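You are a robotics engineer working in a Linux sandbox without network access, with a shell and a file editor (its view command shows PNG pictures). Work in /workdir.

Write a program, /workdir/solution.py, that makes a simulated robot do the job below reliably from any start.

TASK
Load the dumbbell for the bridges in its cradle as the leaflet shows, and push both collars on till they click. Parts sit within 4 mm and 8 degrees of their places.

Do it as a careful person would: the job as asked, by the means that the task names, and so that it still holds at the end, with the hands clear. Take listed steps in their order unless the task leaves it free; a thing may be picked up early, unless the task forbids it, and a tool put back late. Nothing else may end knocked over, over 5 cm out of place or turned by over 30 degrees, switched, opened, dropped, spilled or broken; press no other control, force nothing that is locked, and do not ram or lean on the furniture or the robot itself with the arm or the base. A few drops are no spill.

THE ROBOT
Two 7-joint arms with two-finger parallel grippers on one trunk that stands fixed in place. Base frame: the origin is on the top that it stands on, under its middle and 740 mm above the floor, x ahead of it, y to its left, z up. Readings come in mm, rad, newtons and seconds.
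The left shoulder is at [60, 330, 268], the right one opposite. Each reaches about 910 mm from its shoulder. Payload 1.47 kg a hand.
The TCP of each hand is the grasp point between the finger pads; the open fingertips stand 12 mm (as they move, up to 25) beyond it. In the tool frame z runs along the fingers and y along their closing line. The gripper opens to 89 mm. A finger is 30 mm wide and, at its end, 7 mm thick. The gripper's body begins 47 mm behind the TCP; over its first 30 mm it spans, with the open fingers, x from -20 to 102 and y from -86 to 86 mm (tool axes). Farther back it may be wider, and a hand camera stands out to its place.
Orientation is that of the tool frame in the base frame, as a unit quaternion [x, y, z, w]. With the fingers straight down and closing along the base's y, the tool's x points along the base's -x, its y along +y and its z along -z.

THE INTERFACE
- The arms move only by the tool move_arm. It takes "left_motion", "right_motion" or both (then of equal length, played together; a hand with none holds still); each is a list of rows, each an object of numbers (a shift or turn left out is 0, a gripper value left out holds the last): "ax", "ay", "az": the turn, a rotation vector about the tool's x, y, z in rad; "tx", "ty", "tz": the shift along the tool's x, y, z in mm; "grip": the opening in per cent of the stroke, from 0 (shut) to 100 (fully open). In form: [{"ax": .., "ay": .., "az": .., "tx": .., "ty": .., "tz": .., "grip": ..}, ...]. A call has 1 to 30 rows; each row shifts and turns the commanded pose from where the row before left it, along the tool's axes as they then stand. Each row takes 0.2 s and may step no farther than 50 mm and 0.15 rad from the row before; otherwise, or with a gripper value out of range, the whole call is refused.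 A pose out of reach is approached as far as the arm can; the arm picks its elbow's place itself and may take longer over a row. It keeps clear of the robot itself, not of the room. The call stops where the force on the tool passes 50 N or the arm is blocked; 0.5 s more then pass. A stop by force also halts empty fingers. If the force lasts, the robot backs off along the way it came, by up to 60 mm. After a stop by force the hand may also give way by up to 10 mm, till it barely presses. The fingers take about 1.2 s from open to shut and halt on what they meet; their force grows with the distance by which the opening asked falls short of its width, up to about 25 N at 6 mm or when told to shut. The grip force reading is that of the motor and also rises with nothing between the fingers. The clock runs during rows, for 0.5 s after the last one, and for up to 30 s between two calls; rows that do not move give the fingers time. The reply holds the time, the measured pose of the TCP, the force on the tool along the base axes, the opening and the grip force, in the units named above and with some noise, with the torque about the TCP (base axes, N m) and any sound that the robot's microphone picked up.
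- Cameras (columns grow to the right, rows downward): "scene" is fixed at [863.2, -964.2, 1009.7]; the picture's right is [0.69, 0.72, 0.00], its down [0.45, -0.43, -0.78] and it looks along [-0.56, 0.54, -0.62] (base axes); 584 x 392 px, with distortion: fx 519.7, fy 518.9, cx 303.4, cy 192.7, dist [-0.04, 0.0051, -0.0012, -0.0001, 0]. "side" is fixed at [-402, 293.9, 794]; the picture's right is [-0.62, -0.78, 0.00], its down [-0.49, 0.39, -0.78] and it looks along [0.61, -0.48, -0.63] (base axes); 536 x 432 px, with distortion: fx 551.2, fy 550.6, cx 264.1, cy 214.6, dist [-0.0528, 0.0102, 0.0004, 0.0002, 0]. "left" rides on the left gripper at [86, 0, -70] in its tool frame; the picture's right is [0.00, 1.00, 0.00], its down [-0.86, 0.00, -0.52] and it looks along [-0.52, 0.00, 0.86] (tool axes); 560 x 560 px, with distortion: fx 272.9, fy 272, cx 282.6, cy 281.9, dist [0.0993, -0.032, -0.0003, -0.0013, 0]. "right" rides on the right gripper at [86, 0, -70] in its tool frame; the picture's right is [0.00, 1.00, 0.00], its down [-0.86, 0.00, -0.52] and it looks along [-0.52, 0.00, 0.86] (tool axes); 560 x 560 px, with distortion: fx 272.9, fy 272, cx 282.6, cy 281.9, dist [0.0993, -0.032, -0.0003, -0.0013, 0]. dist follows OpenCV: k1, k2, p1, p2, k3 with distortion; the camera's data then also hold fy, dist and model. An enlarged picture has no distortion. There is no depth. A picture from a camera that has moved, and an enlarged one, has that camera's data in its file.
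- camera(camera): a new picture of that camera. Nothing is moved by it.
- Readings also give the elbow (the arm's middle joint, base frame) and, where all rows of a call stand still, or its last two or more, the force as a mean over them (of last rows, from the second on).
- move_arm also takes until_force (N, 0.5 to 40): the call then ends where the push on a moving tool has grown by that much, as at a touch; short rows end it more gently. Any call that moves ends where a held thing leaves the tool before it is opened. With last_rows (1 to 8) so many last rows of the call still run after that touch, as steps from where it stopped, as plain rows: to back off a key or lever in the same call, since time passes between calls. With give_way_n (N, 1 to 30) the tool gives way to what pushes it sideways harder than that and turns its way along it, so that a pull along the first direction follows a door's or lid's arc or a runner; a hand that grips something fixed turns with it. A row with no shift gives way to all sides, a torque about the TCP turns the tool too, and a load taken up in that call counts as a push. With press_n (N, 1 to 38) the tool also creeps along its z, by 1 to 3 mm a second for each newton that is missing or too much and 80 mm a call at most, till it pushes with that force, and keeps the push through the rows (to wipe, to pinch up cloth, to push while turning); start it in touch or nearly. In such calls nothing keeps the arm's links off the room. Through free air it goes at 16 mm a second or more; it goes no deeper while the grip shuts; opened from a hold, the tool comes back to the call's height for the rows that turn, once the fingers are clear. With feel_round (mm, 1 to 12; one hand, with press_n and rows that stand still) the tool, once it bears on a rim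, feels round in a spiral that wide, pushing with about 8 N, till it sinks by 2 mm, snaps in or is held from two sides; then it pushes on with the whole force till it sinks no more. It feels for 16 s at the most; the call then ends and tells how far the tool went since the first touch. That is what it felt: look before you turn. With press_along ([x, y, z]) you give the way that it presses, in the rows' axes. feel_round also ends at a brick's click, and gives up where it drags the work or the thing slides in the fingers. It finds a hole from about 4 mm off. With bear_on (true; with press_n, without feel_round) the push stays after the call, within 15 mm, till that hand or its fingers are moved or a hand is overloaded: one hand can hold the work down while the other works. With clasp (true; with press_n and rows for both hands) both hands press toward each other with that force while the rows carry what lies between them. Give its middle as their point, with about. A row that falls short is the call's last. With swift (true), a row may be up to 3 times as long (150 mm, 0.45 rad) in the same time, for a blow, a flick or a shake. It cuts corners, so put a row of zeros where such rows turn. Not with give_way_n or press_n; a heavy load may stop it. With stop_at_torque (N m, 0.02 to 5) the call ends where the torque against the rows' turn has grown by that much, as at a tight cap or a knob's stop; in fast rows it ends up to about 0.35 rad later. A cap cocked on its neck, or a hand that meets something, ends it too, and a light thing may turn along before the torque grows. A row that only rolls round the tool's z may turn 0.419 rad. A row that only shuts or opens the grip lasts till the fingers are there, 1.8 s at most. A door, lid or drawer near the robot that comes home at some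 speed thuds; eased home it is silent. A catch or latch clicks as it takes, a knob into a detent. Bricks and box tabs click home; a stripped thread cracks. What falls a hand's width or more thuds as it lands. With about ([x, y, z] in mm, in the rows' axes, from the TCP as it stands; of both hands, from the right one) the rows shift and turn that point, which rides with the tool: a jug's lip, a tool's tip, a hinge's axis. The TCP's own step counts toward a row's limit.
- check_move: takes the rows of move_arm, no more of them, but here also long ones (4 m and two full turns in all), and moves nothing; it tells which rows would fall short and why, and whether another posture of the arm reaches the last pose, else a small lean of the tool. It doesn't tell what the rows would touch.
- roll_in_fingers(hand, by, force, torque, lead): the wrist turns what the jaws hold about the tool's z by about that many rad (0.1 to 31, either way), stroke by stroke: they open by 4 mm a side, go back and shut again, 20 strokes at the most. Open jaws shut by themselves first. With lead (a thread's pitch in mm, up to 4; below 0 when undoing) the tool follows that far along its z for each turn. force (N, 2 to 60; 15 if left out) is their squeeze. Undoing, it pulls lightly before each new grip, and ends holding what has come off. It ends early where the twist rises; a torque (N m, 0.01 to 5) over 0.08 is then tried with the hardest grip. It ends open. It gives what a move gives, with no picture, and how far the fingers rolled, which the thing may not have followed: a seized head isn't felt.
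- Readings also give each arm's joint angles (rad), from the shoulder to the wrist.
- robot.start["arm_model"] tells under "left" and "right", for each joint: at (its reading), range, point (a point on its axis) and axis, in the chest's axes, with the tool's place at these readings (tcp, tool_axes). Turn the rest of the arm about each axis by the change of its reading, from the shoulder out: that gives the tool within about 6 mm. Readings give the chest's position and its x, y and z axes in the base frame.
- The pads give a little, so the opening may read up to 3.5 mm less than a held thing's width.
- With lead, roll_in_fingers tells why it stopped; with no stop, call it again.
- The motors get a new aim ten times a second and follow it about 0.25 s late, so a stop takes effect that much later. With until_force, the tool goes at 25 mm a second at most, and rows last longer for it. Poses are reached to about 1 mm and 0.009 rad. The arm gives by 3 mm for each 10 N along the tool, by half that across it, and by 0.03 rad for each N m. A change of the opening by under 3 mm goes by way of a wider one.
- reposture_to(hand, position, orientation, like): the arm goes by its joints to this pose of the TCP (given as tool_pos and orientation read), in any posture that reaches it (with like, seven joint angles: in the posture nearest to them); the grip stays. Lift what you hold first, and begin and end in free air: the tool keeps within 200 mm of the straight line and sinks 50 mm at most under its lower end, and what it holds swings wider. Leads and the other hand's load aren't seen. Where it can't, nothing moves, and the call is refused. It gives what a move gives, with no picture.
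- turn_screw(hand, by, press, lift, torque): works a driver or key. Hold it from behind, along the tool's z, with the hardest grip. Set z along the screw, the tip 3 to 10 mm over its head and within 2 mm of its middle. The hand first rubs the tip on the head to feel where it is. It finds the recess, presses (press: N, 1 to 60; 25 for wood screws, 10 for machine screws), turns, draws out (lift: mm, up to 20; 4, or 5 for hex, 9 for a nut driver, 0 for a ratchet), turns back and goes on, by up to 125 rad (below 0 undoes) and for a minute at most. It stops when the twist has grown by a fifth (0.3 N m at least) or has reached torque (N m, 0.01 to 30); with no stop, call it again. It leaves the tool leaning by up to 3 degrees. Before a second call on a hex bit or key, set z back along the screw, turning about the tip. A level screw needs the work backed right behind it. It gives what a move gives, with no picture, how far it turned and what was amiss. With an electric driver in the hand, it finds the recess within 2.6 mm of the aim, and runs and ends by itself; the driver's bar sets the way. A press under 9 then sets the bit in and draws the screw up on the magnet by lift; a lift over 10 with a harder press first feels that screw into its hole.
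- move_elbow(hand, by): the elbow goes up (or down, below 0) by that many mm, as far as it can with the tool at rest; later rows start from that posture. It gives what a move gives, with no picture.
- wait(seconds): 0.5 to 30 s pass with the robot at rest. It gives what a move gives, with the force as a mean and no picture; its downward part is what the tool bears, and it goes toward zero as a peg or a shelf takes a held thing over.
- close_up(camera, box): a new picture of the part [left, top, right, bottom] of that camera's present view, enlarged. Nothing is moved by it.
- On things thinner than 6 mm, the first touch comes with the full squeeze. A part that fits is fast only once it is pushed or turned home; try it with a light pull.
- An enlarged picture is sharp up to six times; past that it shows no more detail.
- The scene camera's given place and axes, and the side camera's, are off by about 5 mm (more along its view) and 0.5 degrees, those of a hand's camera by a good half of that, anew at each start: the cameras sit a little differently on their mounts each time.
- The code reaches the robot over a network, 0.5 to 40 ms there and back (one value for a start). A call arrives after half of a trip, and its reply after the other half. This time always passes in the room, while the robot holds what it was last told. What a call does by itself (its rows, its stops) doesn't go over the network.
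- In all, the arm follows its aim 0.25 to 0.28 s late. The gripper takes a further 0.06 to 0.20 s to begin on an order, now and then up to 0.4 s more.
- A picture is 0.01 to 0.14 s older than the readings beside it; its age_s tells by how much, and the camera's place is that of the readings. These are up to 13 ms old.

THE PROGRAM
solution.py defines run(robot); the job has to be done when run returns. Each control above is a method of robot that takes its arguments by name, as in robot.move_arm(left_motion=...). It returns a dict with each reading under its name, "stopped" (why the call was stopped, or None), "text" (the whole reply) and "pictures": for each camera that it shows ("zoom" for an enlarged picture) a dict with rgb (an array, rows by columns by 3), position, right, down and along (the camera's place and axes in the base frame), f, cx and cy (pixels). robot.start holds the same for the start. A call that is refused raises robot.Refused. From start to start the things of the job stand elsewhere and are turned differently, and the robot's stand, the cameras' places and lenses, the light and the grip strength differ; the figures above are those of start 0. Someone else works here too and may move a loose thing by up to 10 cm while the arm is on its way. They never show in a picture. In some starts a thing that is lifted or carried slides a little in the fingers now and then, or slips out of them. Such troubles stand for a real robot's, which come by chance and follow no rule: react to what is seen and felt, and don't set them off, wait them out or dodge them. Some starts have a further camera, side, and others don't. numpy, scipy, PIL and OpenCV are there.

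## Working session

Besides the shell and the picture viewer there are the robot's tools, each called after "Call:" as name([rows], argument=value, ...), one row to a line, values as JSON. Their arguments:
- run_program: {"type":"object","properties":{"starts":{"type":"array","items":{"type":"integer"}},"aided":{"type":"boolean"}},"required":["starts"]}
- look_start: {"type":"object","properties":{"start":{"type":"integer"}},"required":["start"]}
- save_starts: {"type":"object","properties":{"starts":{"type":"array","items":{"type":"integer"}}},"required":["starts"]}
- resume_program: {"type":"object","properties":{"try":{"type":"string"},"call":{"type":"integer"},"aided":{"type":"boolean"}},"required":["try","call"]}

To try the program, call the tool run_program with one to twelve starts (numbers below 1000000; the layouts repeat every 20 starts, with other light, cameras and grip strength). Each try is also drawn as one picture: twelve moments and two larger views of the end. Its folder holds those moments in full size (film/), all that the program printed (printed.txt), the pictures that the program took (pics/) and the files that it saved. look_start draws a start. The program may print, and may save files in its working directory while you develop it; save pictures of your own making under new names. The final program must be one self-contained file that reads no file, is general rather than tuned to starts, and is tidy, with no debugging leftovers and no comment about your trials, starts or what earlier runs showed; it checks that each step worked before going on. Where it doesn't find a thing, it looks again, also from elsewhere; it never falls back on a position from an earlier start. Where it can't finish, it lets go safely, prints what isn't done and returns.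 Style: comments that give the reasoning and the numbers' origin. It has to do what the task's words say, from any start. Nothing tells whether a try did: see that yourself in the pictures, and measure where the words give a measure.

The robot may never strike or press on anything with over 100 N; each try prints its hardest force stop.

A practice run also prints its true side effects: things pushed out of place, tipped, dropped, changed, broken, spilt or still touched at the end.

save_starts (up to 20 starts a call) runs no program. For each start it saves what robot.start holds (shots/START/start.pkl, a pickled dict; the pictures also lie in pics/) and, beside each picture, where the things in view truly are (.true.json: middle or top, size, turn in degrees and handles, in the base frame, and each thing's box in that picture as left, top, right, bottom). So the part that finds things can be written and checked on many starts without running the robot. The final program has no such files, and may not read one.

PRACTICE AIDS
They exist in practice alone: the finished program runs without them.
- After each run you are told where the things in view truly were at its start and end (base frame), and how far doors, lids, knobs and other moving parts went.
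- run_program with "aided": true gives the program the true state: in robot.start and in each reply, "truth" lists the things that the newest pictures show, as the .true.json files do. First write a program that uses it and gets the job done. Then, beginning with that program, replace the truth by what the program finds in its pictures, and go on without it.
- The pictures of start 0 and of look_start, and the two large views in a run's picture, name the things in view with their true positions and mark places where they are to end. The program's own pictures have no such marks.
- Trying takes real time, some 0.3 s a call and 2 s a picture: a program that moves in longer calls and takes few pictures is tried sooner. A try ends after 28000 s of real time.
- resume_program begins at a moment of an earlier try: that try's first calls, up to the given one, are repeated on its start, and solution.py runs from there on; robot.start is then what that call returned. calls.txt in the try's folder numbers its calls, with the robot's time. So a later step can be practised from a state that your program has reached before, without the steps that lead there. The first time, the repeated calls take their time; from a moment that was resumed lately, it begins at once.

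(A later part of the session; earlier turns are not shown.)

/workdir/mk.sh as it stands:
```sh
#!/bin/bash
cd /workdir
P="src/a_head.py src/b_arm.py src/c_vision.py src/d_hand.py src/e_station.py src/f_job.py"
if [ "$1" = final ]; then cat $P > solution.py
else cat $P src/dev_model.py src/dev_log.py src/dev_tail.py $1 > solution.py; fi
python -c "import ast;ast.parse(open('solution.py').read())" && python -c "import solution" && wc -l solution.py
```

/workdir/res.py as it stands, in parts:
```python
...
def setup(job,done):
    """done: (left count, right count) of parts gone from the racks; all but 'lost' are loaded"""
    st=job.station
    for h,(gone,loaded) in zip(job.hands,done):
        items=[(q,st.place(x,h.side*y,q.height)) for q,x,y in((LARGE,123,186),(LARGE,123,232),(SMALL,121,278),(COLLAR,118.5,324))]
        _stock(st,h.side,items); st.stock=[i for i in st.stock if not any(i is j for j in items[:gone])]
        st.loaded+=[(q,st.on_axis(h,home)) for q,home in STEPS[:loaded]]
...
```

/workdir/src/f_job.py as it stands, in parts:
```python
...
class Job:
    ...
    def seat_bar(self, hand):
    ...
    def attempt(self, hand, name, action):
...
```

```bash
cd /workdir && sed -n 270,520p src/f_job.py; cat src/dev_drop.py; cat tmp/b1.py
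```

```text
                hand.check_hold(part.width)
                if arrived or push @ outward > 5:
                    break
            if arrived or station.along(hand, held) < TIP - PLAY - part.half - 3:
                return station.along(hand, held)
            hand.shift((start - station.along(hand, held)) * outward, step=4)
            across = push - (push @ outward) * outward
            if np.linalg.norm(across) > 2:  # on a bevel, which pushes it toward the middle
                aside = aside + 1.5 * unit(across)
            else:  # flat on the face: try round about
                aside = station.axes @ turn(Y, 135 * attempt) @ [0, 0, 3 + attempt / 3]
        raise Again(f"the {part.name} does not go on the sleeve")

    def push_home(self, hand, part, now, home):
        """Push with a finger on either side of the sleeve, so that the part cannot cock and jam."""
        station, outward = self.station, self.station.outward(hand)
        R = self.usual(hand, COLLAR, self.lean(hand, COLLAR))
        reach = part.half + 15.4  # from the part's middle to the TCP: half a finger's width
        start = station.on_axis(hand, now + reach + 7) - 14 * R[:, 2]
        hand.travel(start - 85 * R[:, 2], R)
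        hand.open_to(32)
        hand.reach_in(start)

        def gap():
            return station.along(hand, 0 * Z) - reach - home

        missed = hand.shift(-(gap() + PLAY + 4) * outward, step=2.5, touch=7)
        # Where a plate stays out, the bar is off centre; that slides back at 10 to 16 N. The arm gives
        # some 5 mm under such a push, hence the small steps. A collar's catch takes at under 5 N.
        for _ in range(12):
            if missed or (hand.clicked if part is COLLAR else gap() < 0.9) or hand.force @ outward > 24:
                break
            hand.shift(-1.2 * outward)
        short = gap()
        hand.shift(8 * outward, step=4)
        hand.shift(-90 * R[:, 2], step=15)
        if missed and short < -PLAY - 2:
            raise Again(f"the {part.name} is not on the sleeve")
        if short > PLAY + 1 or part is COLLAR and not hand.clicked:
            raise Again(f"the {part.name} is not home")

    def load(self, hand, part, home, tries):
        station = self.station
        stock = [item for item in station.stock if item[0] is part and hand.side * station.local(item[1])[1] > 0]
        if stock and not tries:
            item = min(stock, key=lambda item: abs(station.local(item[1])[1]))
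            station.stock = [other for other in station.stock if other is not item]
            p, turned = item[1], station.axes
        else:
            p, turned = self.find_stray(hand, part)
        x, y, z = station.local(p)
        now = hand.side * y
        if math.hypot(x, z - AXIS_HEIGHT) > 6 or not 0 < now < TIP + PLAY + part.half / 2:
            held = self.pick(hand, part, p, turned)
            if held is None:
                self.rescue(hand, part, p, turned)
                raise Again(f"the {part.name} first had to be moved to where it can be gripped")
            held, R = self.bring(hand, part, held)
            hand.clicked = False
            # The inner finger and its opening take 20 mm beside a plate, and 9 beside a collar.
            now = self.thread(hand, part, held, R, home + (9.5 if part is COLLAR else 20))
            hand.release(part.width + 8, 60)
        self.push_home(hand, part, now, home)
        station.loaded.append((part, station.on_axis(hand, home)))

    def collar_seen(self, hand):
        """How far out its collar sits, seen edge-on from above; None if it isn't made out."""
        station = self.station
        p = station.on_axis(hand, STEPS[-1][1])
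        R = self.usual(hand, LARGE, self.lean(hand, LARGE))
        hand.travel(p - 110 * R[:, 2], R)
        seen, _, share = fit([hand.look(p, 50)], COLLAR.shape, COLLAR.shade, p, station.axes,
                             [2, 8, 2, 0, 0, 0], [9, 5, 3, 1.5])
        self.park(hand)
        return hand.side * station.local(seen)[1] if share > 0.4 else None

    def look_over(self):
        """The bar can slide, so it is the distance between the collars that tells whether both hold."""
        home = STEPS[-1][1]
        for _ in range(3):
            seen = [self.collar_seen(hand) for hand in self.hands]
            if None in seen:
                return print("Both collars were felt home, but the last look does not make them out.")
            if sum(seen) < 2 * home + 6:  # a catch leaves its collar about 1.5 mm of play
                return
            hand = self.hands[np.argmax(seen)]
            hand.clicked = False
            self.push_home(hand, COLLAR, max(seen), home)
            self.park(hand)
        raise Trouble("a collar does not stay home")

    # ----------------------------------- a part that slipped out, and fell over or rolled away

    def rescue(self, hand, part, p, turned):
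        if straddles(turned[:, 1]):
            self.pull_out(hand, part, p, turned)
        elif part is LARGE:  # it is wider than the jaws open
            self.tip_up(hand, part, self.drag(hand, part, p))
        elif not self.turn_up(hand, part, p, turned):
            self.drag(hand, part, p)

    def grip_stray(self, hand, part, p, turned, grip, width):
        """Returns the part's middle in the tool's axes."""
        hand.open_to(width + 10)
        seen = self.confirm(hand, part, p, turned, grip)
        hand.take(grip[0] + seen - p, width)
        return hand.R.T @ (seen - hand.p) * [1, 0, 1]

    @staticmethod
    def set_down(hand, width, p):
        """Stand what it holds on the table, which that is to meet with the TCP at about p."""
        hand.carry(width, p + 16 * Z)
        hand.shift(-28 * Z, step=3, touch=3)
        hand.check_hold(width)
        hand.open_to(width + 6)
        hand.feel()  # between the fingers it comes to rest
        hand.release(width + 10, 40)
        hand.shift(60 * Z)

    def pull_out(self, hand, part, p, turned):
        """Pinch 12 mm of the rim of a part that stands in a tight spot, and stand it in the open."""
        station, width, inside = self.station, 2 * part.half, part.radius - 12
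        grips = [(p - R @ [inside * math.sin(angle), 0, inside * math.cos(angle) + fingertip(width)], R)
                 for R in straddles(turned[:, 1]) for angle in np.radians([-30, -15, 0, 15, 30])]
        R = station.pose(180, 12)
        grip = station.best_grip(hand, grips, width + 10, R)
        if grip is None:
            raise Trouble(f"the {part.name} stands where the fingers have no room")
        held = self.grip_stray(hand, part, p, turned, grip, width)
        end = station.place(110, hand.side * 130, part.radius) - R @ held
        for pose in station.low_way(np.r_[gripper(width), held + part.shape[0][::3]], hand.aim, (end, R)):
            hand.carry(width, *pose)
        self.set_down(hand, width, end)

    def turn_up(self, hand, part, p, turned):
        """Take it across its rim, turn it by a right angle and stand it on the table, if there's room.

        The camera must not come within 60 degrees of pointing down, so the hand begins with the
        wrist leant 25 degrees toward the camera, and ends leant 65 degrees away from it.
        """
        station, width = self.station, 2 * part.radius
        level = align(Z, turned[:, 1] * np.sign(turned[2, 1]))
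        corner = np.array([15, 0, fingertip(width)])  # the fingers' lowest; it goes 1.5 mm over the support
        grips = []
        for yaw in range(0, 360, 15):
            flat = level @ attitude(yaw)
            R = flat @ turn(Y, -25)
            grips.append((p + flat @ [3, 0, part.half - 1.5] - R @ corner, R))
        flat = station.pose(180 + 90 * hand.side)
        grip = station.best_grip(hand, grips, width + 10, flat @ turn(Y, -25))
        if grip is None:
            return False
        held = self.grip_stray(hand, part, p, turned, grip, width)
        hand.carry(width, hand.aim[0] + (130 - p[2]) * Z)
        other = self.right if hand is self.left else self.left  # the wrist will lean into its side
        other.travel(station.place(175, other.side * 350, 300), station.pose(180, 10))
        spot, R = station.place(120, hand.side * 110, part.radius), flat @ turn(Y, 65)
        hand.travel(spot + 70 * Z - R @ held, R)
        self.set_down(hand, width, spot - R @ held)
        hand.travel(spot + 200 * Z, station.pose(180, 10))
        return True

    def drag(self, hand, part, p):
        """With a corner of the fingers in its hole, slide it to before the rack's inner end; returns its place."""
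        station = self.station
        if hand.side not in station.rack_ends:
            raise Trouble(f"the {hand.name} rack was not seen")
        x, end = station.rack_ends[hand.side]
        x0, y0, _ = station.local(p) * [1, hand.side, 1]
        gap = part.radius + 8
        if x0 < x - 50 and y0 > end - gap:  # from behind the rack it has to go round the corner
            way = [(x - 50 - gap, end), (x - 50 - 0.7 * gap, end - 0.7 * gap), (x - 50, end - gap)]
        else:
            way = [(across, np.clip(y0, gap - end, end - gap)) for across in (x0, x)]
        way = [station.place(across, hand.side * out, p[2]) for across, out in way + [(x, end - gap - 6)]]
        opening, grips = 8, []  # so spread, the corner wedges 7 mm deep in the hole
        for yaw in range(0, 360, 15):
            for lean in (40, -25):
                R = attitude(yaw) @ turn(Y, lean)
                grips.append((p + (part.half - 4.5) * Z - R @ [-15 * np.sign(lean), 0, fingertip(opening)], R))
        grip = station.best_grip(hand, grips, opening, station.pose(180), [q - p for q in way])
        if grip is None:
            raise Trouble(f"the {part.name} lies where the fingers have no room")
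        hand.open_to(opening)
        hand.travel(grip[0] - 75 * grip[1][:, 2], grip[1])
        hand.reach_in(grip[0])
        hand.shift(-8 * Z, step=2, touch=3)
        for q in way:
            to = np.r_[(q + grip[0] - p)[:2], hand.aim[0][2]]
            if np.linalg.norm(to - hand.aim[0]) > 5:
                hand.line(to, step=3, press=4)
        hand.shift(130 * Z)
        return np.r_[way[-1][:2], part.half]

    def tip_up(self, hand, part, p):
        """Press the flat plate against the rack's end, and swing its near edge up till it stands there."""
        outward = self.station.outward(hand)
        R = self.station.pose(180 - 90 * hand.side)
        opening = 30  # two fingers apart keep it from rolling aside
        start = np.r_[(p - (part.radius + 15 + 12) * outward)[:2], fingertip(opening) + 2]
        hand.open_to(opening)
        hand.travel(start + 110 * Z, R)
        hand.reach_in(start)
        hand.settle(start)
        if hand.shift(45 * outward, step=3, touch=10):
            raise Again(f"the {part.name} is not at the rack")
        # The arc round the far edge is 5 mm too tight: the arm's give makes that a push of 12 N,
        # and its friction lifts the edge. The plate's thickness keeps the arc 7 mm off the wall.
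        span = part.radius + math.sqrt(part.radius ** 2 - (opening / 2) ** 2)
        foot = hand.aim[0] + span * outward
        for angle in np.radians([0, 10, 20, 30, 45, 60, 75, 90]):
            hand.line(foot - ((span - 5) * math.cos(angle) + 7 * math.sin(angle)) * outward
                      + (span - 5) * math.sin(angle) * Z, step=4)
        hand.shift(25 * Z, step=5)  # the fingers end on its top: drawn back, they would pull it over

    # ------------------------------------------------------------------------- the whole

    def attempt(self, hand, name, action):
        for tries in range(TRIES):
            try:
                action(tries)
            except (Again, self.robot.Refused) as why:
                print(f"{name}: {why}")
                hand.let_go()
            else:
                self.missing.remove(name)
                return self.park(hand)
        raise Trouble(f"{TRIES} attempts at {name} failed")

    def do(self):
        self.find_cradle()
        self.attempt(self.left, "the bar", lambda tries: self.seat_bar(self.left))
        hands = list(self.hands)
        for part, home in STEPS:
            for hand in hands:
                self.attempt(hand, f"the {hand.name} {part.name} at {home:.0f} mm",
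                             lambda tries: self.load(hand, part, home, tries))
            hands.reverse()
        self.look_over()


def run(robot):
    job = Job(robot)
    try:
        job.do()
        print("The dumbbell is loaded, and both collars clicked.")
    except (Trouble, Again, robot.Refused) as why:
        print(f"Stopped: {why}. Not in place: {', '.join(job.missing) or 'a collar'}.")
        for hand in job.hands:
            hand.let_go()

# dev only: practise the recovery by letting parts fall on purpose
_take,_carry=Hand.take,Hand.carry
RNG=None; ARMED={}
def take(self,p,width):
    global RNG
    if RNG is None: RNG=np.random.default_rng(int(abs(SPY.start['pictures']['left']['rgb'].astype(int).sum()))%100000)
    _take(self,p,width)
    again=ARMED.get('last')==(self.name,width) and ARMED.get('fell')
    ARMED.update(last=(self.name,width),fell=False,d=(8+200*RNG.random()**1.5) if RNG.random()<(0.05 if again or width>70 else 0.55) else 1e9)
def carry(self,width,p,R=None):
    p0,R0=self.aim; n=np.linalg.norm(np.array(p)-p0)
    if n>ARMED.get('d',1e9):
        t=ARMED['d']/n; ARMED.update(d=1e9,fell=True)
        self.line(p0+t*(p-p0),between(R0,R0 if R is None else R,t),step=5)
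        self.open_to(self.width+5); self.feel(); self.open_to(0)
        print('DROP',self.name,width,'at',self.p.round(),[(t['name'].split()[0],*map(int,t['centre']),int(t['yaw']),t['tilt']) for t in SPY.truth if 'leaf' not in t['name'] and (t['tilt'] not in (89,90,91) or t['centre'][2] not in (37,43,53,60,61,62))],file=SPY.log)
        self.check_hold(width)
    ARMED['d']=ARMED.get('d',1e9)-n
    _carry(self,width,p,R)
Hand.take,Hand.carry=take,carry
def body(job,spy):
    setup(job,[(3,2),(2,2)]); h=job.left
    job.missing.append('x'); job.attempt(h,'x',lambda t: job.load(h,SMALL,91.0,1))
```

```bash
cd /workdir && cat > tmp/b1.py <<'E'
def body(job,spy):
    setup(job,[(0,0),(0,0)])
    job.attempt(job.left,'the bar',lambda t: job.seat_bar(job.left))
E
cat res.py; ls runs | tail -20; python res.py 039_start414 tmp/b1.py
```

```text
# python res.py RUN body.py : dev build that resumes with the calibration of RUN and runs body(job, spy)
import sys,pickle,subprocess,numpy as np
from scipy.spatial.transform import Rotation
V=pickle.load(open('runs/%s/views.pkl'%sys.argv[1],'rb'))
mount={};gain={};poses=[]
for v in V:
    mount[v['hand']]=list(map(float,v['mount']))
    if np.ndim(v['gain']): gain[v['hand']]=list(map(float,v['gain']))
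    if v.get('who')=='calibrate': poses.append((v['p'],v['R']))
origin=np.mean([p for p,_ in poses],axis=0).tolist(); axes=Rotation.from_matrix([R for _,R in poses]).mean().as_matrix().tolist()
open('tmp/res_tail.py','w').write('''
STATE=%r
def setup(job,done):
    """done: (left count, right count) of parts gone from the racks; all but 'lost' are loaded"""
    st=job.station
    for h,(gone,loaded) in zip(job.hands,done):
        items=[(q,st.place(x,h.side*y,q.height)) for q,x,y in((LARGE,123,186),(LARGE,123,232),(SMALL,121,278),(COLLAR,118.5,324))]
        _stock(st,h.side,items); st.stock=[i for i in st.stock if not any(i is j for j in items[:gone])]
        st.loaded+=[(q,st.on_axis(h,home)) for q,home in STEPS[:loaded]]
def _run(spy):
    r=spy.r
    start=dict(r.wait(seconds=0.5)); start['arm_model']=ARM_MODEL
    start['pictures']={n:r.camera(camera=n)['pictures'][n] for n in ('left','right')}
    spy.start=start
    job=Job(spy); job.station=Station(np.array(STATE['origin']),np.array(STATE['axes']),[h.linkage.shoulder for h in job.hands])
    for h in job.hands:
        h.mount=np.array(STATE['mount'].get(h.name,[0]*6)); h.gain=np.array(STATE['gain'].get(h.name,[1,1,1.]))
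    try: body(job,spy)
    except (Trouble,Again,spy.Refused) as why: print('Not done:',repr(why))
'''%dict(origin=origin,axes=axes,mount=mount,gain=gain)+open(sys.argv[2]).read())
subprocess.run(['./mk.sh','tmp/res_tail.py'])
print(origin)
035_start304
035_start305
035_start308
035_start317
036_start0
037_start300
038_start317
039_start400
039_start401
039_start402
039_start404
039_start405
039_start408
039_start409
039_start411
039_start414
039_start417
040_start405
041_start414
042_start411
1285 solution.py
[124.98731308090481, -0.1234815379510692, 0.0]
```

Call:
resume_program(try="039_start414", call=86, aided=true)

```text
start 414: the program ran to its end; ended at 179 s after 41 calls; force stops 0; side effects: none; picture: runs/043_start414/film.png
truly, at the start (base frame, mm): dumbbell bar middle [248.0, -19.0, 20.0], turned -170.0 degrees; large weight plate middle [248.0, 186.0, 53.0], turned 180.0 degrees; large weight plate middle [248.0, 232.0, 53.0], turned -180.0 degrees; small weight plate middle [247.0, 278.0, 43.0], turned 180.0 degrees; large weight plate middle [248.0, -186.0, 53.0], turned 180.0 degrees; large weight plate middle [248.0, -232.0, 53.0], turned 180.0 degrees; small weight plate middle [243.0, -278.0, 43.0], turned 0.0 degrees; lock collar middle [243.0, 324.0, 37.0], turned 180.0 degrees; lock collar middle [243.0, -324.0, 37.0], turned 0.0 degrees; leaflet middle [412.0, -23.0, 133.0], turned -91.0 degrees; leaflet middle [671.0, 0.0, 133.0], turned 90.0 degrees
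truly, at the end (base frame, mm): dumbbell bar middle [125.0, -1.0, 62.0], turned 180.0 degrees; large weight plate middle [248.0, 186.0, 53.0], turned 180.0 degrees; large weight plate middle [248.0, 232.0, 53.0], turned -180.0 degrees; small weight plate middle [247.0, 278.0, 43.0], turned 180.0 degrees; large weight plate middle [248.0, -186.0, 53.0], turned 180.0 degrees; large weight plate middle [248.0, -232.0, 53.0], turned 180.0 degrees; small weight plate middle [243.0, -278.0, 43.0], turned 0.0 degrees; lock collar middle [243.0, 324.0, 37.0], turned 180.0 degrees; lock collar middle [243.0, -324.0, 37.0], turned 0.0 degrees; leaflet middle [412.0, -23.0, 133.0], turned -91.0 degrees
calls 38 maxW 389
```

```bash
cd /workdir && cp -r src tmp/src_043 && ./mk.sh
```

```text
1263 solution.py
```

Call:
run_program(starts=[420,421,422,424,425,426,427,428,429,430,431,437], aided=true)

```text
start 420: the program ran to its end; ended at 583 s after 389 calls; force stops 0; side effects: none; picture: runs/044_start420/film.png
truly, at the start (base frame, mm): dumbbell bar middle [228.0, -86.0, 20.0], turned 168.0 degrees; large weight plate middle [248.0, 86.0, 53.0], turned 180.0 degrees; large weight plate middle [248.0, 132.0, 53.0], turned 180.0 degrees; small weight plate middle [247.0, 178.0, 43.0], turned 180.0 degrees; large weight plate middle [247.0, -286.0, 53.0], turned 180.0 degrees; large weight plate middle [247.0, -332.0, 53.0], turned 180.0 degrees; small weight plate middle [243.0, -378.0, 43.0], turned 0.0 degrees; lock collar middle [243.0, 224.0, 37.0], turned 180.0 degrees; lock collar middle [243.0, -424.0, 37.0], turned 0.0 degrees; leaflet middle [419.0, -132.0, 133.0], turned -89.0 degrees; leaflet middle [671.0, -100.0, 133.0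], turned 90.0 degrees
truly, at the end (base frame, mm): dumbbell bar middle [124.0, -99.0, 62.0], turned -180.0 degrees; large weight plate middle [124.0, -29.0, 60.0], turned -180.0 degrees; large weight plate middle [124.0, -18.0, 60.0], turned -180.0 degrees; small weight plate middle [124.0, -8.0, 60.0], turned -180.0 degrees; large weight plate middle [125.0, -170.0, 61.0], turned -180.0 degrees; large weight plate middle [125.0, -181.0, 61.0], turned -180.0 degrees; small weight plate middle [125.0, -191.0, 61.0], turned -180.0 degrees; lock collar middle [124.0, 9.0, 62.0], turned 0.0 degrees; lock collar middle [125.0, -207.0, 62.0], turned -180.0 degrees; leaflet middle [419.0, -132.0, 133.0], turned -89.0 degrees
The dumbbell is loaded, and both collars clicked.
calls 389 maxW 377

start 421: the program ran to its end; ended at 760 s after 520 calls; force stops 0; side effects: none; picture: runs/044_start421/film.png
truly, at the start (base frame, mm): dumbbell bar middle [240.0, -74.0, 20.0], turned 178.0 degrees; large weight plate middle [248.0, 136.0, 53.0], turned 180.0 degrees; large weight plate middle [248.0, 182.0, 53.0], turned -180.0 degrees; small weight plate middle [247.0, 228.0, 43.0], turned 180.0 degrees; large weight plate middle [248.0, -236.0, 53.0], turned 180.0 degrees; large weight plate middle [248.0, -282.0, 53.0], turned 180.0 degrees; small weight plate middle [243.0, -328.0, 43.0], turned 0.0 degrees; lock collar middle [243.0, 274.0, 37.0], turned 180.0 degrees; lock collar middle [243.0, -374.0, 37.0], turned 0.0 degrees; leaflet middle [415.0, -61.0, 133.0], turned -91.0 degrees; leaflet middle [671.0, -50.0, 133.0], turned 90.0 degrees
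truly, at the end (base frame, mm): dumbbell bar middle [124.0, -49.0, 62.0], turned -180.0 degrees; large weight plate middle [124.0, 22.0, 60.0], turned -180.0 degrees; large weight plate middle [124.0, 33.0, 60.0], turned -180.0 degrees; small weight plate middle [124.0, 43.0, 60.0], turned -180.0 degrees; large weight plate middle [124.0, -119.0, 60.0], turned -180.0 degrees; large weight plate middle [124.0, -130.0, 60.0], turned -180.0 degrees; small weight plate middle [124.0, -140.0, 61.0], turned -180.0 degrees; lock collar middle [124.0, 59.0, 62.0], turned 0.0 degrees; lock collar middle [124.0, -156.0, 62.0], turned -180.0 degrees; leaflet middle [415.0, -61.0, 133.0], turned -91.0 degrees
the right small plate at 91 mm: it slid down to the fingertips
the right small plate at 91 mm: it slid down to the fingertips
the right small plate at 91 mm: it slid down to the fingertips
the right small plate at 91 mm: it slid down to the fingertips
The dumbbell is loaded, and both collars clicked.
calls 520 maxW 370

start 422: the program ran to its end; ended at 703 s after 451 calls; force stops 0; side effects: none; picture: runs/044_start422/film.png
truly, at the start (base frame, mm): dumbbell bar middle [241.0, -37.0, 20.0], turned -168.0 degrees; large weight plate middle [248.0, 136.0, 53.0], turned 180.0 degrees; large weight plate middle [248.0, 182.0, 53.0], turned -180.0 degrees; small weight plate middle [247.0, 228.0, 43.0], turned 180.0 degrees; large weight plate middle [248.0, -236.0, 53.0], turned 180.0 degrees; large weight plate middle [248.0, -282.0, 53.0], turned 180.0 degrees; small weight plate middle [243.0, -328.0, 43.0], turned 0.0 degrees; lock collar middle [243.0, 274.0, 37.0], turned 180.0 degrees; lock collar middle [243.0, -374.0, 37.0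], turned 0.0 degrees; leaflet middle [416.0, -50.0, 133.0], turned -90.0 degrees; leaflet middle [671.0, -50.0, 133.0], turned 90.0 degrees
truly, at the end (base frame, mm): dumbbell bar middle [124.0, -49.0, 62.0], turned -180.0 degrees; large weight plate middle [124.0, 21.0, 60.0], turned -180.0 degrees; large weight plate middle [124.0, 32.0, 60.0], turned -180.0 degrees; small weight plate middle [124.0, 42.0, 60.0], turned -180.0 degrees; large weight plate middle [124.0, -120.0, 60.0], turned -180.0 degrees; large weight plate middle [124.0, -131.0, 60.0], turned -180.0 degrees; small weight plate middle [124.0, -141.0, 60.0], turned -180.0 degrees; lock collar middle [124.0, 58.0, 62.0], turned 0.0 degrees; lock collar middle [124.0, -157.0, 62.0], turned -180.0 degrees; leaflet middle [416.0, -50.0, 133.0], turned -90.0 degrees
the left small plate at 91 mm: it slipped out of the fingers
the right small plate at 91 mm: it slipped out of the fingers
the left collar at 106 mm: it slid down to the fingertips
The dumbbell is loaded, and both collars clicked.
calls 451 maxW 375

start 424: the program ran to its end; ended at 610 s after 407 calls; force stops 0; side effects: none; picture: runs/044_start424/film.png
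truly, at the start (base frame, mm): dumbbell bar middle [272.0, 7.0, 20.0], turned -175.0 degrees; large weight plate middle [248.0, 186.0, 53.0], turned 180.0 degrees; large weight plate middle [248.0, 232.0, 53.0], turned -180.0 degrees; small weight plate middle [247.0, 278.0, 43.0], turned 180.0 degrees; large weight plate middle [248.0, -186.0, 53.0], turned 180.0 degrees; large weight plate middle [248.0, -232.0, 53.0], turned 180.0 degrees; small weight plate middle [243.0, -278.0, 43.0], turned 0.0 degrees; lock collar middle [243.0, 324.0, 37.0], turned 180.0 degrees; lock collar middle [243.0, -324.0, 37.0], turned 0.0 degrees; leaflet middle [416.0, 0.0, 133.0], turned -90.0 degrees; leaflet middle [671.0, 0.0, 133.0], turned 90.0 degrees; handle post middle [825.0, -338.0, 49.0], turned 90.0 degrees
truly, at the end (base frame, mm): dumbbell bar middle [124.0, 0.0, 62.0], turned 180.0 degrees; large weight plate middle [124.0, 71.0, 60.0], turned 180.0 degrees; large weight plate middle [124.0, 82.0, 60.0], turned 180.0 degrees; small weight plate middle [124.0, 92.0, 60.0], turned 180.0 degrees; large weight plate middle [124.0, -70.0, 60.0], turned -180.0 degrees; large weight plate middle [124.0, -81.0, 60.0], turned -180.0 degrees; small weight plate middle [124.0, -91.0, 60.0], turned -180.0 degrees; lock collar middle [124.0, 108.0, 62.0], turned 0.0 degrees; lock collar middle [124.0, -108.0, 62.0], turned 180.0 degrees; leaflet middle [416.0, 0.0, 133.0], turned -90.0 degrees
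the bar: the fingers met something on their way in
The dumbbell is loaded, and both collars clicked.
calls 407 maxW 392

start 425: the program ran to its end; ended at 805 s after 518 calls; force stops 0; side effects: none; picture: runs/044_start425/film.png
truly, at the start (base frame, mm): dumbbell bar middle [221.0, -78.0, 20.0], turned -173.0 degrees; large weight plate middle [248.0, 136.0, 53.0], turned 180.0 degrees; large weight plate middle [248.0, 182.0, 53.0], turned 180.0 degrees; small weight plate middle [247.0, 228.0, 43.0], turned 180.0 degrees; large weight plate middle [247.0, -236.0, 53.0], turned 180.0 degrees; large weight plate middle [247.0, -282.0, 53.0], turned 180.0 degrees; small weight plate middle [243.0, -328.0, 43.0], turned 0.0 degrees; lock collar middle [243.0, 274.0, 37.0], turned 180.0 degrees; lock collar middle [243.0, -374.0, 37.0], turned 0.0 degrees; leaflet middle [416.0, -50.0, 133.0], turned -90.0 degrees; leaflet middle [671.0, -50.0, 133.0], turned 90.0 degrees
truly, at the end (base frame, mm): dumbbell bar middle [124.0, -50.0, 62.0], turned 180.0 degrees; large weight plate middle [124.0, 21.0, 60.0], turned 180.0 degrees; large weight plate middle [124.0, 32.0, 60.0], turned 180.0 degrees; small weight plate middle [124.0, 42.0, 60.0], turned 180.0 degrees; large weight plate middle [124.0, -120.0, 60.0], turned 180.0 degrees; large weight plate middle [124.0, -131.0, 60.0], turned 180.0 degrees; small weight plate middle [124.0, -141.0, 61.0], turned 180.0 degrees; lock collar middle [124.0, 58.0, 62.0], turned 0.0 degrees; lock collar middle [124.0, -158.0, 62.0], turned 180.0 degrees; leaflet middle [416.0, -50.0, 133.0], turned -90.0 degrees
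the right large plate at 70 mm: it slid down to the fingertips
the right large plate at 70 mm: it slipped out of the fingers
the left collar at 106 mm: it slid down to the fingertips
the left collar at 106 mm: the collar first had to be moved to where it can be gripped
The dumbbell is loaded, and both collars clicked.
calls 518 maxW 399

start 426: the program ran to its end; ended at 613 s after 414 calls; force stops 0; side effects: none; picture: runs/044_start426/film.png
truly, at the start (base frame, mm): dumbbell bar middle [252.0, -77.0, 20.0], turned -180.0 degrees; large weight plate middle [248.0, 136.0, 53.0], turned 180.0 degrees; large weight plate middle [248.0, 182.0, 53.0], turned -180.0 degrees; small weight plate middle [247.0, 228.0, 43.0], turned 180.0 degrees; large weight plate middle [248.0, -236.0, 53.0], turned 180.0 degrees; large weight plate middle [248.0, -282.0, 53.0], turned 180.0 degrees; small weight plate middle [243.0, -328.0, 43.0], turned 0.0 degrees; lock collar middle [243.0, 274.0, 37.0], turned 180.0 degrees; lock collar middle [243.0, -374.0, 37.0], turned 0.0 degrees; leaflet middle [416.0, -50.0, 133.0], turned -90.0 degrees
truly, at the end (base frame, mm): dumbbell bar middle [125.0, -49.0, 62.0], turned 180.0 degrees; large weight plate middle [125.0, 21.0, 60.0], turned 179.0 degrees; large weight plate middle [125.0, 32.0, 60.0], turned 179.0 degrees; small weight plate middle [125.0, 42.0, 60.0], turned 179.0 degrees; large weight plate middle [124.0, -120.0, 60.0], turned 180.0 degrees; large weight plate middle [124.0, -131.0, 60.0], turned 180.0 degrees; small weight plate middle [124.0, -141.0, 61.0], turned 180.0 degrees; lock collar middle [125.0, 58.0, 62.0], turned 0.0 degrees; lock collar middle [124.0, -157.0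, 62.0], turned 180.0 degrees; leaflet middle [416.0, -50.0, 133.0], turned -90.0 degrees
the bar: the fingers met something on their way in
The dumbbell is loaded, and both collars clicked.
calls 414 maxW 370

start 427: the program ran to its end; ended at 691 s after 473 calls; force stops 0; side effects: none; picture: runs/044_start427/film.png
truly, at the start (base frame, mm): dumbbell bar middle [229.0, -65.0, 20.0], turned -178.0 degrees; large weight plate middle [248.0, 136.0, 53.0], turned 180.0 degrees; large weight plate middle [248.0, 182.0, 53.0], turned 180.0 degrees; small weight plate middle [247.0, 228.0, 43.0], turned 180.0 degrees; large weight plate middle [247.0, -236.0, 53.0], turned 180.0 degrees; large weight plate middle [247.0, -282.0, 53.0], turned 180.0 degrees; small weight plate middle [243.0, -328.0, 43.0], turned 0.0 degrees; lock collar middle [243.0, 274.0, 37.0], turned 180.0 degrees; lock collar middle [243.0, -374.0, 37.0], turned 0.0 degrees; leaflet middle [415.0, -67.0, 133.0], turned -89.0 degrees; leaflet middle [671.0, -50.0, 133.0], turned 90.0 degrees
truly, at the end (base frame, mm): dumbbell bar middle [125.0, -48.0, 62.0], turned -180.0 degrees; large weight plate middle [125.0, 22.0, 60.0], turned -180.0 degrees; large weight plate middle [125.0, 33.0, 60.0], turned -180.0 degrees; small weight plate middle [125.0, 44.0, 60.0], turned 180.0 degrees; large weight plate middle [125.0, -119.0, 60.0], turned -180.0 degrees; large weight plate middle [125.0, -130.0, 60.0], turned -180.0 degrees; small weight plate middle [125.0, -140.0, 61.0], turned -180.0 degrees; lock collar middle [125.0, 60.0, 62.0], turned 0.0 degrees; lock collar middle [125.0, -156.0, 62.0], turned -180.0 degrees; leaflet middle [415.0, -67.0,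 133.0], turned -89.0 degrees
the bar: the fingers met something on their way in
the bar: it slipped out of the fingers
The dumbbell is loaded, and both collars clicked.
calls 473 maxW 370

start 428: the program ran to its end; ended at 593 s after 393 calls; force stops 0; side effects: none; picture: runs/044_start428/film.png
truly, at the start (base frame, mm): dumbbell bar middle [268.0, -14.0, 20.0], turned -176.0 degrees; large weight plate middle [248.0, 186.0, 53.0], turned 180.0 degrees; large weight plate middle [248.0, 232.0, 53.0], turned -180.0 degrees; small weight plate middle [247.0, 278.0, 43.0], turned 180.0 degrees; large weight plate middle [248.0, -186.0, 53.0], turned 180.0 degrees; large weight plate middle [248.0, -232.0, 53.0], turned 180.0 degrees; small weight plate middle [243.0, -278.0, 43.0], turned 0.0 degrees; lock collar middle [243.0, 324.0, 37.0], turned 180.0 degrees; lock collar middle [243.0, -324.0, 37.0], turned 0.0 degrees; leaflet middle [416.0, 18.0, 133.0], turned -91.0 degrees; leaflet middle [671.0, 0.0, 133.0], turned 90.0 degrees
truly, at the end (base frame, mm): dumbbell bar middle [124.0, 0.0, 62.0], turned -180.0 degrees; large weight plate middle [124.0, 71.0, 60.0], turned -180.0 degrees; large weight plate middle [124.0, 82.0, 60.0], turned -180.0 degrees; small weight plate middle [124.0, 92.0, 60.0], turned -180.0 degrees; large weight plate middle [124.0, -70.0, 60.0], turned -180.0 degrees; large weight plate middle [124.0, -81.0, 60.0], turned -180.0 degrees; small weight plate middle [124.0, -91.0, 60.0], turned -180.0 degrees; lock collar middle [124.0, 108.0, 62.0], turned 0.0 degrees; lock collar middle [125.0, -107.0, 62.0], turned -180.0 degrees; leaflet middle [416.0, 18.0, 133.0], turned -91.0 degrees
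The dumbbell is loaded, and both collars clicked.
calls 393 maxW 395

start 429: the program ran to its end; ended at 709 s after 462 calls; force stops 0; side effects: none; picture: runs/044_start429/film.png
truly, at the start (base frame, mm): dumbbell bar middle [236.0, -44.0, 20.0], turned 176.0 degrees; large weight plate middle [248.0, 136.0, 53.0], turned 180.0 degrees; large weight plate middle [248.0, 182.0, 53.0], turned -180.0 degrees; small weight plate middle [247.0, 228.0, 43.0], turned 180.0 degrees; large weight plate middle [248.0, -236.0, 53.0], turned 180.0 degrees; large weight plate middle [248.0, -282.0, 53.0], turned 180.0 degrees; small weight plate middle [243.0, -328.0, 43.0], turned 0.0 degrees; lock collar middle [243.0, 274.0, 37.0], turned 180.0 degrees; lock collar middle [243.0, -374.0, 37.0], turned 0.0 degrees; leaflet middle [413.0, -34.0, 133.0], turned -91.0 degrees
truly, at the end (base frame, mm): dumbbell bar middle [124.0, -48.0, 62.0], turned 180.0 degrees; large weight plate middle [124.0, 22.0, 60.0], turned 180.0 degrees; large weight plate middle [124.0, 33.0, 60.0], turned 180.0 degrees; small weight plate middle [124.0, 43.0, 60.0], turned 180.0 degrees; large weight plate middle [124.0, -119.0, 60.0], turned 180.0 degrees; large weight plate middle [124.0, -130.0, 60.0], turned 180.0 degrees; small weight plate middle [124.0, -140.0, 61.0], turned 180.0 degrees; lock collar middle [125.0, 59.0, 62.0], turned 0.0 degrees; lock collar middle [124.0, -156.0, 62.0], turned 0.0 degrees; leaflet middle [413.0, -34.0, 133.0], turned -91.0 degrees
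the right collar at 106 mm: it slipped out of the fingers
the right collar at 106 mm: the collar first had to be moved to where it can be gripped
The dumbbell is loaded, and both collars clicked.
calls 462 maxW 370

start 430: the program ran to its end; ended at 635 s after 407 calls; force stops 0; side effects: none; picture: runs/044_start430/film.png
truly, at the start (base frame, mm): dumbbell bar middle [256.0, -48.0, 20.0], turned -178.0 degrees; large weight plate middle [248.0, 136.0, 53.0], turned 180.0 degrees; large weight plate middle [248.0, 182.0, 53.0], turned -180.0 degrees; small weight plate middle [247.0, 228.0, 43.0], turned 180.0 degrees; large weight plate middle [248.0, -236.0, 53.0], turned 180.0 degrees; large weight plate middle [248.0, -282.0, 53.0], turned 180.0 degrees; small weight plate middle [243.0, -328.0, 43.0], turned 0.0 degrees; lock collar middle [243.0, 274.0, 37.0], turned 180.0 degrees; lock collar middle [243.0, -374.0, 37.0], turned 0.0 degrees; leaflet middle [419.0, -69.0, 133.0], turned -90.0 degrees; leaflet middle [671.0, -50.0, 133.0], turned 90.0 degrees
truly, at the end (base frame, mm): dumbbell bar middle [125.0, -50.0, 62.0], turned 180.0 degrees; large weight plate middle [125.0, 21.0, 60.0], turned 180.0 degrees; large weight plate middle [125.0, 32.0, 60.0], turned 180.0 degrees; small weight plate middle [125.0, 42.0, 61.0], turned 180.0 degrees; large weight plate middle [125.0, -120.0, 60.0], turned 180.0 degrees; large weight plate middle [125.0, -131.0, 60.0], turned 180.0 degrees; small weight plate middle [125.0, -141.0, 61.0], turned 0.0 degrees; lock collar middle [125.0, 58.0, 62.0], turned 0.0 degrees; lock collar middle [125.0, -158.0, 62.0], turned 180.0 degrees; leaflet middle [419.0, -69.0, 133.0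], turned -90.0 degrees
the left small plate at 91 mm: it slipped out of the fingers
The dumbbell is loaded, and both collars clicked.
calls 407 maxW 383

start 431: the program ran to its end; ended at 680 s after 461 calls; force stops 0; side effects: none; picture: runs/044_start431/film.png
truly, at the start (base frame, mm): dumbbell bar middle [234.0, 34.0, 20.0], turned -164.0 degrees; large weight plate middle [248.0, 186.0, 53.0], turned 180.0 degrees; large weight plate middle [248.0, 232.0, 53.0], turned -180.0 degrees; small weight plate middle [247.0, 278.0, 43.0], turned 180.0 degrees; large weight plate middle [248.0, -186.0, 53.0], turned 180.0 degrees; large weight plate middle [248.0, -232.0, 53.0], turned 180.0 degrees; small weight plate middle [243.0, -278.0, 43.0], turned 0.0 degrees; lock collar middle [243.0, 324.0, 37.0], turned 180.0 degrees; lock collar middle [243.0, -324.0, 37.0], turned 0.0 degrees; leaflet middle [671.0, 0.0, 133.0], turned 90.0 degrees; leaflet middle [416.0, 0.0, 133.0], turned -90.0 degrees
truly, at the end (base frame, mm): dumbbell bar middle [125.0, 2.0, 62.0], turned -180.0 degrees; large weight plate middle [125.0, 72.0, 60.0], turned -180.0 degrees; large weight plate middle [124.0, 83.0, 60.0], turned -180.0 degrees; small weight plate middle [124.0, 93.0, 60.0], turned -180.0 degrees; large weight plate middle [125.0, -69.0, 60.0], turned -180.0 degrees; large weight plate middle [125.0, -80.0, 60.0], turned -180.0 degrees; small weight plate middle [125.0, -90.0, 61.0], turned -180.0 degrees; lock collar middle [125.0, 110.0, 62.0], turned 0.0 degrees; lock collar middle [125.0, -106.0, 62.0], turned -180.0 degrees; leaflet middle [416.0, 0.0, 133.0], turned -90.0 degrees
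The dumbbell is loaded, and both collars clicked.
calls 461 maxW 394

start 437: the program ran to its end; ended at 571 s after 369 calls; force stops 0; side effects: none; picture: runs/044_start437/film.png
truly, at the start (base frame, mm): dumbbell bar middle [221.0, -67.0, 20.0], turned -161.0 degrees; large weight plate middle [248.0, 86.0, 53.0], turned 180.0 degrees; large weight plate middle [248.0, 132.0, 53.0], turned -180.0 degrees; small weight plate middle [247.0, 178.0, 43.0], turned 180.0 degrees; large weight plate middle [248.0, -286.0, 53.0], turned 180.0 degrees; large weight plate middle [248.0, -332.0, 53.0], turned 180.0 degrees; small weight plate middle [243.0, -378.0, 43.0], turned 0.0 degrees; lock collar middle [243.0, 224.0, 37.0], turned 180.0 degrees; lock collar middle [243.0, -424.0, 37.0], turned 0.0 degrees; leaflet middle [418.0, -86.0, 133.0], turned -91.0 degrees; leaflet middle [671.0, -100.0, 133.0], turned 90.0 degrees
truly, at the end (base frame, mm): dumbbell bar middle [124.0, -99.0, 62.0], turned 180.0 degrees; large weight plate middle [124.0, -29.0, 60.0], turned 180.0 degrees; large weight plate middle [124.0, -18.0, 60.0], turned 180.0 degrees; small weight plate middle [124.0, -8.0, 60.0], turned 180.0 degrees; large weight plate middle [124.0, -170.0, 61.0], turned -180.0 degrees; large weight plate middle [124.0, -181.0, 61.0], turned -180.0 degrees; small weight plate middle [124.0, -191.0, 61.0], turned -180.0 degrees; lock collar middle [124.0, 8.0, 62.0], turned 0.0 degrees; lock collar middle [124.0, -207.0, 62.0], turned 180.0 degrees; leaflet middle [418.0, -86.0, 133.0], turned -91.0 degrees
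The dumbbell is loaded, and both collars clicked.
calls 369 maxW 378
```

```bash
cd /workdir; cat src/dev_tail.py; cat sh.py sv.py; awk '/^[0-9]+ /{n=$1} /DROP|PRINT|FIT part_in_hand|FIT locate/{print n,$0}' runs/044_start421/log.txt | cut -c1-220 | sed -n 1,200p | awk '$1>270'
```

```text
_run, _fit, _look = run, fit, Hand.look
SPY=None; VIEWS=[]
def fit(views, shape, shade, p, R, *a, **k):
    import inspect
    out=_fit(views, shape, shade, p, R, *a, **k)
    who=inspect.stack()[1].function
    near=sorted(SPY.truth or [],key=lambda t:np.linalg.norm(np.array(t['centre'])-out[0]))[:1]
    SPY.say('FIT',who,'v%d'%(len(VIEWS)-1),out[0],'moved',out[0]-p,'axis',out[1][:,1],'share %.2f'%out[2],[(t['name'].split()[0],t['centre'],t['yaw'],t['tilt']) for t in near])
    for v in VIEWS[-len(views):]: v.update(who=who,p0=p,R0=R,p=out[0],R=out[1],shape=shape)
    return out
def look(self,*a,**k):
    v=_look(self,*a,**k); VIEWS.append(dict(pic=SPY.pic,mount=self.mount,tp=self.p,tR=self.R,hand=self.name,n=SPY.n,truth=SPY.truth,gain=self.gain)); return v
Hand.look=look
_bih=Job.bar_in_hand
def bih(hand,held):
    out=_bih(hand,held); SPY.say('BARHELD',held,out,out is not None and hand.where(out),[t['centre'] for t in SPY.truth or [] if 'bar' in t['name']]); return out
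Job.bar_in_hand=staticmethod(bih)
_print=print
def print(*a,**k):
    if 'file' not in k and SPY: _print('    PRINT',*a,file=SPY.log,flush=True)
    _print(*a,**k)
_stock=Station.add_rack
def add_rack(self,side,stock):
    SPY.say('STOCK',[(q.name,p.round().tolist()) for q,p in stock]); _stock(self,side,stock)
Station.add_rack=add_rack
def run(robot):
    global SPY
    SPY=Spy(robot)
    try: _run(SPY)
    finally:
        for v in VIEWS: v['pic']['rgb']=cv2.imencode('.jpg',v['pic']['rgb'],[1,96])[1]
        pickle.dump(VIEWS,open('views.pkl','wb')); print('calls',SPY.n,'maxW %.0f'%SPY.maxW)
import sys,re
# compact log view: python sh.py run [from] [to]
f='runs/%s/log.txt'%sys.argv[1]; a=int(sys.argv[2]) if len(sys.argv)>2 else 0; b=int(sys.argv[3]) if len(sys.argv)>3 else 10**6
n=0
for l in open(f):
    m=re.match(r'(\d+) ',l)
    if m: n=int(m.group(1))
    if not a<=n<=b or re.match(r'\d+ (camera|close_up)',l): continue
    l=re.sub(r' q \[[^\]]*\]','',l.rstrip()); l=re.sub(r'; the commanded pose.*?(?=\[|$)',' ',l); l=re.sub(r"\[.head pan[^]]*\].\]","",l); l=l.replace("stopped in row","row").replace(', ',',')
    print(l[:330])
# python sv.py RUN [who|indices...] : draw saved views with the fitted outline
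exec(open('src/a_head.py').read()+open('src/c_vision.py').read()+open('src/d_hand.py').read().split('class Hand')[0])
exec(open('tv1.py').read().split("if __name__")[0].split('\n',1)[1])
def views(run):
    V=pickle.load(open('runs/%s/views.pkl'%run,'rb'))
    for v in V: v['pic']['rgb']=cv2.imdecode(v['pic']['rgb'],1)
    return V
if __name__=='__main__':
    V=views(sys.argv[1]); sel=sys.argv[2:]; ims=[]
    for i,v in enumerate(V):
        if str(i) in sel or v.get('who') in sel:
            w=View(v['pic'],v['mount'],v.get('gain',1.0)); im=draw(w,v['shape'],v['p'],v['R']) if 'who' in v else Image.fromarray(v['pic']['rgb'])
            ImageDraw.Draw(im).text((4,4),'%d %s'%(i,v.get('who')),fill=(255,255,0)); ims.append(im)
    n=len(ims); ims=[i.resize((560,560) if n<=6 else (400,400)) for i in ims]; montage(ims,min(n,3) if n<=6 else 4,'tmp/a.png')
273     FIT part_in_hand v36 [ 243.89 -327.15   71.81] moved [-8.15  0.44 -7.  ] axis [ 0. -1. -0.] share 0.78 [('small', [243.0, -328.0, 71.0], -9.0, 90)]
273     FIT part_in_hand v36 [ 243.83 -327.15   71.78] moved [ 2.72  0.46 15.17] axis [ 0. -1. -0.] share 0.77 [('small', [243.0, -328.0, 71.0], -9.0, 90)]
273     PRINT the right small plate at 91 mm: it slid down to the fingertips
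289     FIT locate v40 [ 242.96 -328.01   42.47] moved [-0.84 -0.19 -1.53] axis [-0.  1. -0.] share 0.63 [('small', [243.0, -328.0, 43.0], 0.0, 90)]
303     FIT part_in_hand v43 [ 243.37 -327.36   68.36] moved [-8.52  0.33 -9.21] axis [ 0.01 -1.   -0.  ] share 0.79 [('small', [242.0, -328.0, 68.0], -9.0, 89)]
303     FIT part_in_hand v43 [ 243.62 -327.36   68.42] moved [ 2.6   0.34 13.06] axis [ 0.01 -1.   -0.  ] share 0.79 [('small', [242.0, -328.0, 68.0], -9.0, 89)]
303     PRINT the right small plate at 91 mm: it slid down to the fingertips
321     FIT locate v47 [ 243.01 -328.28   42.25] moved [-1.   -0.87 -1.75] axis [-0.01  1.   -0.01] share 0.57 [('small', [243.0, -328.0, 43.0], 0.0, 90)]
337     FIT part_in_hand v50 [ 242.93 -327.83   66.96] moved [-11.27   0.18 -11.14] axis [ 0.01 -1.    0.01] share 0.79 [('small', [243.0, -328.0, 67.0], -9.0, 89)]
337     FIT part_in_hand v50 [ 242.38 -327.88   66.64] moved [-1.48  0.3  -1.42] axis [ 0.01 -1.    0.01] share 0.71 [('small', [243.0, -328.0, 67.0], -9.0, 89)]
337     PRINT the right small plate at 91 mm: it slid down to the fingertips
353     FIT locate v54 [ 242.99 -327.48   42.38] moved [-1.08 -0.21 -1.62] axis [-0.01  1.    0.  ] share 0.61 [('small', [243.0, -328.0, 43.0], 1.0, 90)]
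369     FIT part_in_hand v57 [ 242.98 -326.32   71.23] moved [-7.12  0.16 -7.63] axis [ 0.01 -1.   -0.  ] share 0.81 [('small', [243.0, -327.0, 72.0], -15.0, 89)]
369     FIT part_in_hand v57 [ 246.35 -326.25   66.59] moved [ 3.17  0.18 10.79] axis [ 0.01 -1.   -0.  ] share 0.75 [('small', [243.0, -327.0, 72.0], -15.0, 89)]
369     PRINT the right small plate at 91 mm: it slid down to the fingertips
385     FIT locate v61 [ 243.01 -327.52   41.98] moved [-1.5  -0.37 -2.02] axis [-0.01  1.    0.01] share 0.62 [('small', [243.0, -328.0, 43.0], 0.0, 90)]
400     FIT part_in_hand v64 [ 243.3  -327.02   70.96] moved [-5.45  0.56 -5.76] axis [ 0.01 -1.   -0.01] share 0.83 [('small', [243.0, -328.0, 71.0], 5.0, 90)]
400     FIT part_in_hand v64 [ 242.82 -327.03   70.67] moved [ 4.95  0.48 16.17] axis [ 0.01 -1.   -0.01] share 0.81 [('small', [243.0, -328.0, 71.0], 5.0, 90)]
404     FIT part_in_hand v65 [ 233.84 -195.56   75.85] moved [-0.37  0.14 -0.4 ] axis [ 0.01 -1.   -0.01] share 0.89 [('small', [234.0, -196.0, 76.0], 3.0, 90)]
404     FIT part_in_hand v65 [ 233.76 -195.54   75.75] moved [12.39  0.08 21.29] axis [ 0.01 -1.   -0.01] share 0.89 [('small', [234.0, -196.0, 76.0], 3.0, 90)]
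408     FIT part_in_hand v66 [ 122.95 -193.79   61.67] moved [-0.23  0.42  0.1 ] axis [ 0. -1. -0.] share 0.85 [('small', [123.0, -194.0, 61.0], -176.0, 90)]
408     FIT part_in_hand v66 [ 121.93 -193.82   60.22] moved [13.76  0.44 19.02] axis [ 0. -1. -0.] share 0.84 [('small', [123.0, -194.0, 61.0], -176.0, 90)]
445     FIT part_in_hand v68 [ 243.68 -375.21   62.02] moved [-0.11 -0.4   0.42] axis [-0.  1.  0.] share 0.70 [('lock', [244.0, -375.0, 62.0], 1.0, 90)]
445     FIT part_in_hand v68 [ 243.73 -375.27   62.06] moved [ 0.35 -2.45  4.44] axis [-0.  1.  0.] share 0.70 [('lock', [244.0, -375.0, 62.0], 1.0, 90)]
449     FIT part_in_hand v69 [ 240.66 -217.51   62.73] moved [-0.11  0.21 -0.3 ] axis [-0.  1.  0.] share 0.75 [('lock', [241.0, -218.0, 63.0], 179.0, 90)]
449     FIT part_in_hand v69 [ 240.69 -217.56   62.75] moved [ 1.48 -3.84  5.52] axis [-0.  1.  0.] share 0.78 [('lock', [241.0, -218.0, 63.0], 179.0, 90)]
453     FIT part_in_hand v70 [ 124.98 -200.84   60.74] moved [-0.17  0.22 -0.46] axis [-0.  1. -0.] share 0.62 [('lock', [125.0, -201.0, 61.0], -180.0, 90)]
453     FIT part_in_hand v70 [ 125.   -200.86   60.75] moved [ 1.53 -3.79  3.19] axis [-0.  1. -0.] share 0.63 [('lock', [125.0, -201.0, 61.0], -180.0, 90)]
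484     FIT part_in_hand v72 [244.73 275.01  62.36] moved [0.66 1.31 0.57] axis [ 0. -1. -0.] share 0.66 [('lock', [244.0, 274.0, 62.0], -180.0, 90)]
484     FIT part_in_hand v72 [244.73 275.01  62.35] moved [0.86 3.31 2.56] axis [ 0. -1. -0.] share 0.66 [('lock', [244.0, 274.0, 62.0], -180.0, 90)]
488     FIT part_in_hand v73 [238.22 118.14  62.69] moved [ 0.4   0.61 -0.02] axis [ 0.01 -1.   -0.  ] share 0.71 [('lock', [238.0, 118.0, 63.0], -2.0, 90)]
488     FIT part_in_hand v73 [238.2  118.17  62.73] moved [2.93 6.61 9.7 ] axis [ 0.01 -1.   -0.  ] share 0.71 [('lock', [238.0, 118.0, 63.0], -2.0, 90)]
492     FIT part_in_hand v74 [124.23 101.98  62.24] moved [0.25 0.96 0.74] axis [ 0. -1. -0.] share 0.53 [('lock', [124.0, 102.0, 62.0], 0.0, 90)]
492     FIT part_in_hand v74 [124.14 101.99  62.3 ] moved [1.84 2.97 4.44] axis [ 0. -1. -0.] share 0.53 [('lock', [124.0, 102.0, 62.0], 0.0, 90)]
520     PRINT The dumbbell is loaded, and both collars clicked.
520     PRINT calls 520 maxW 370
```

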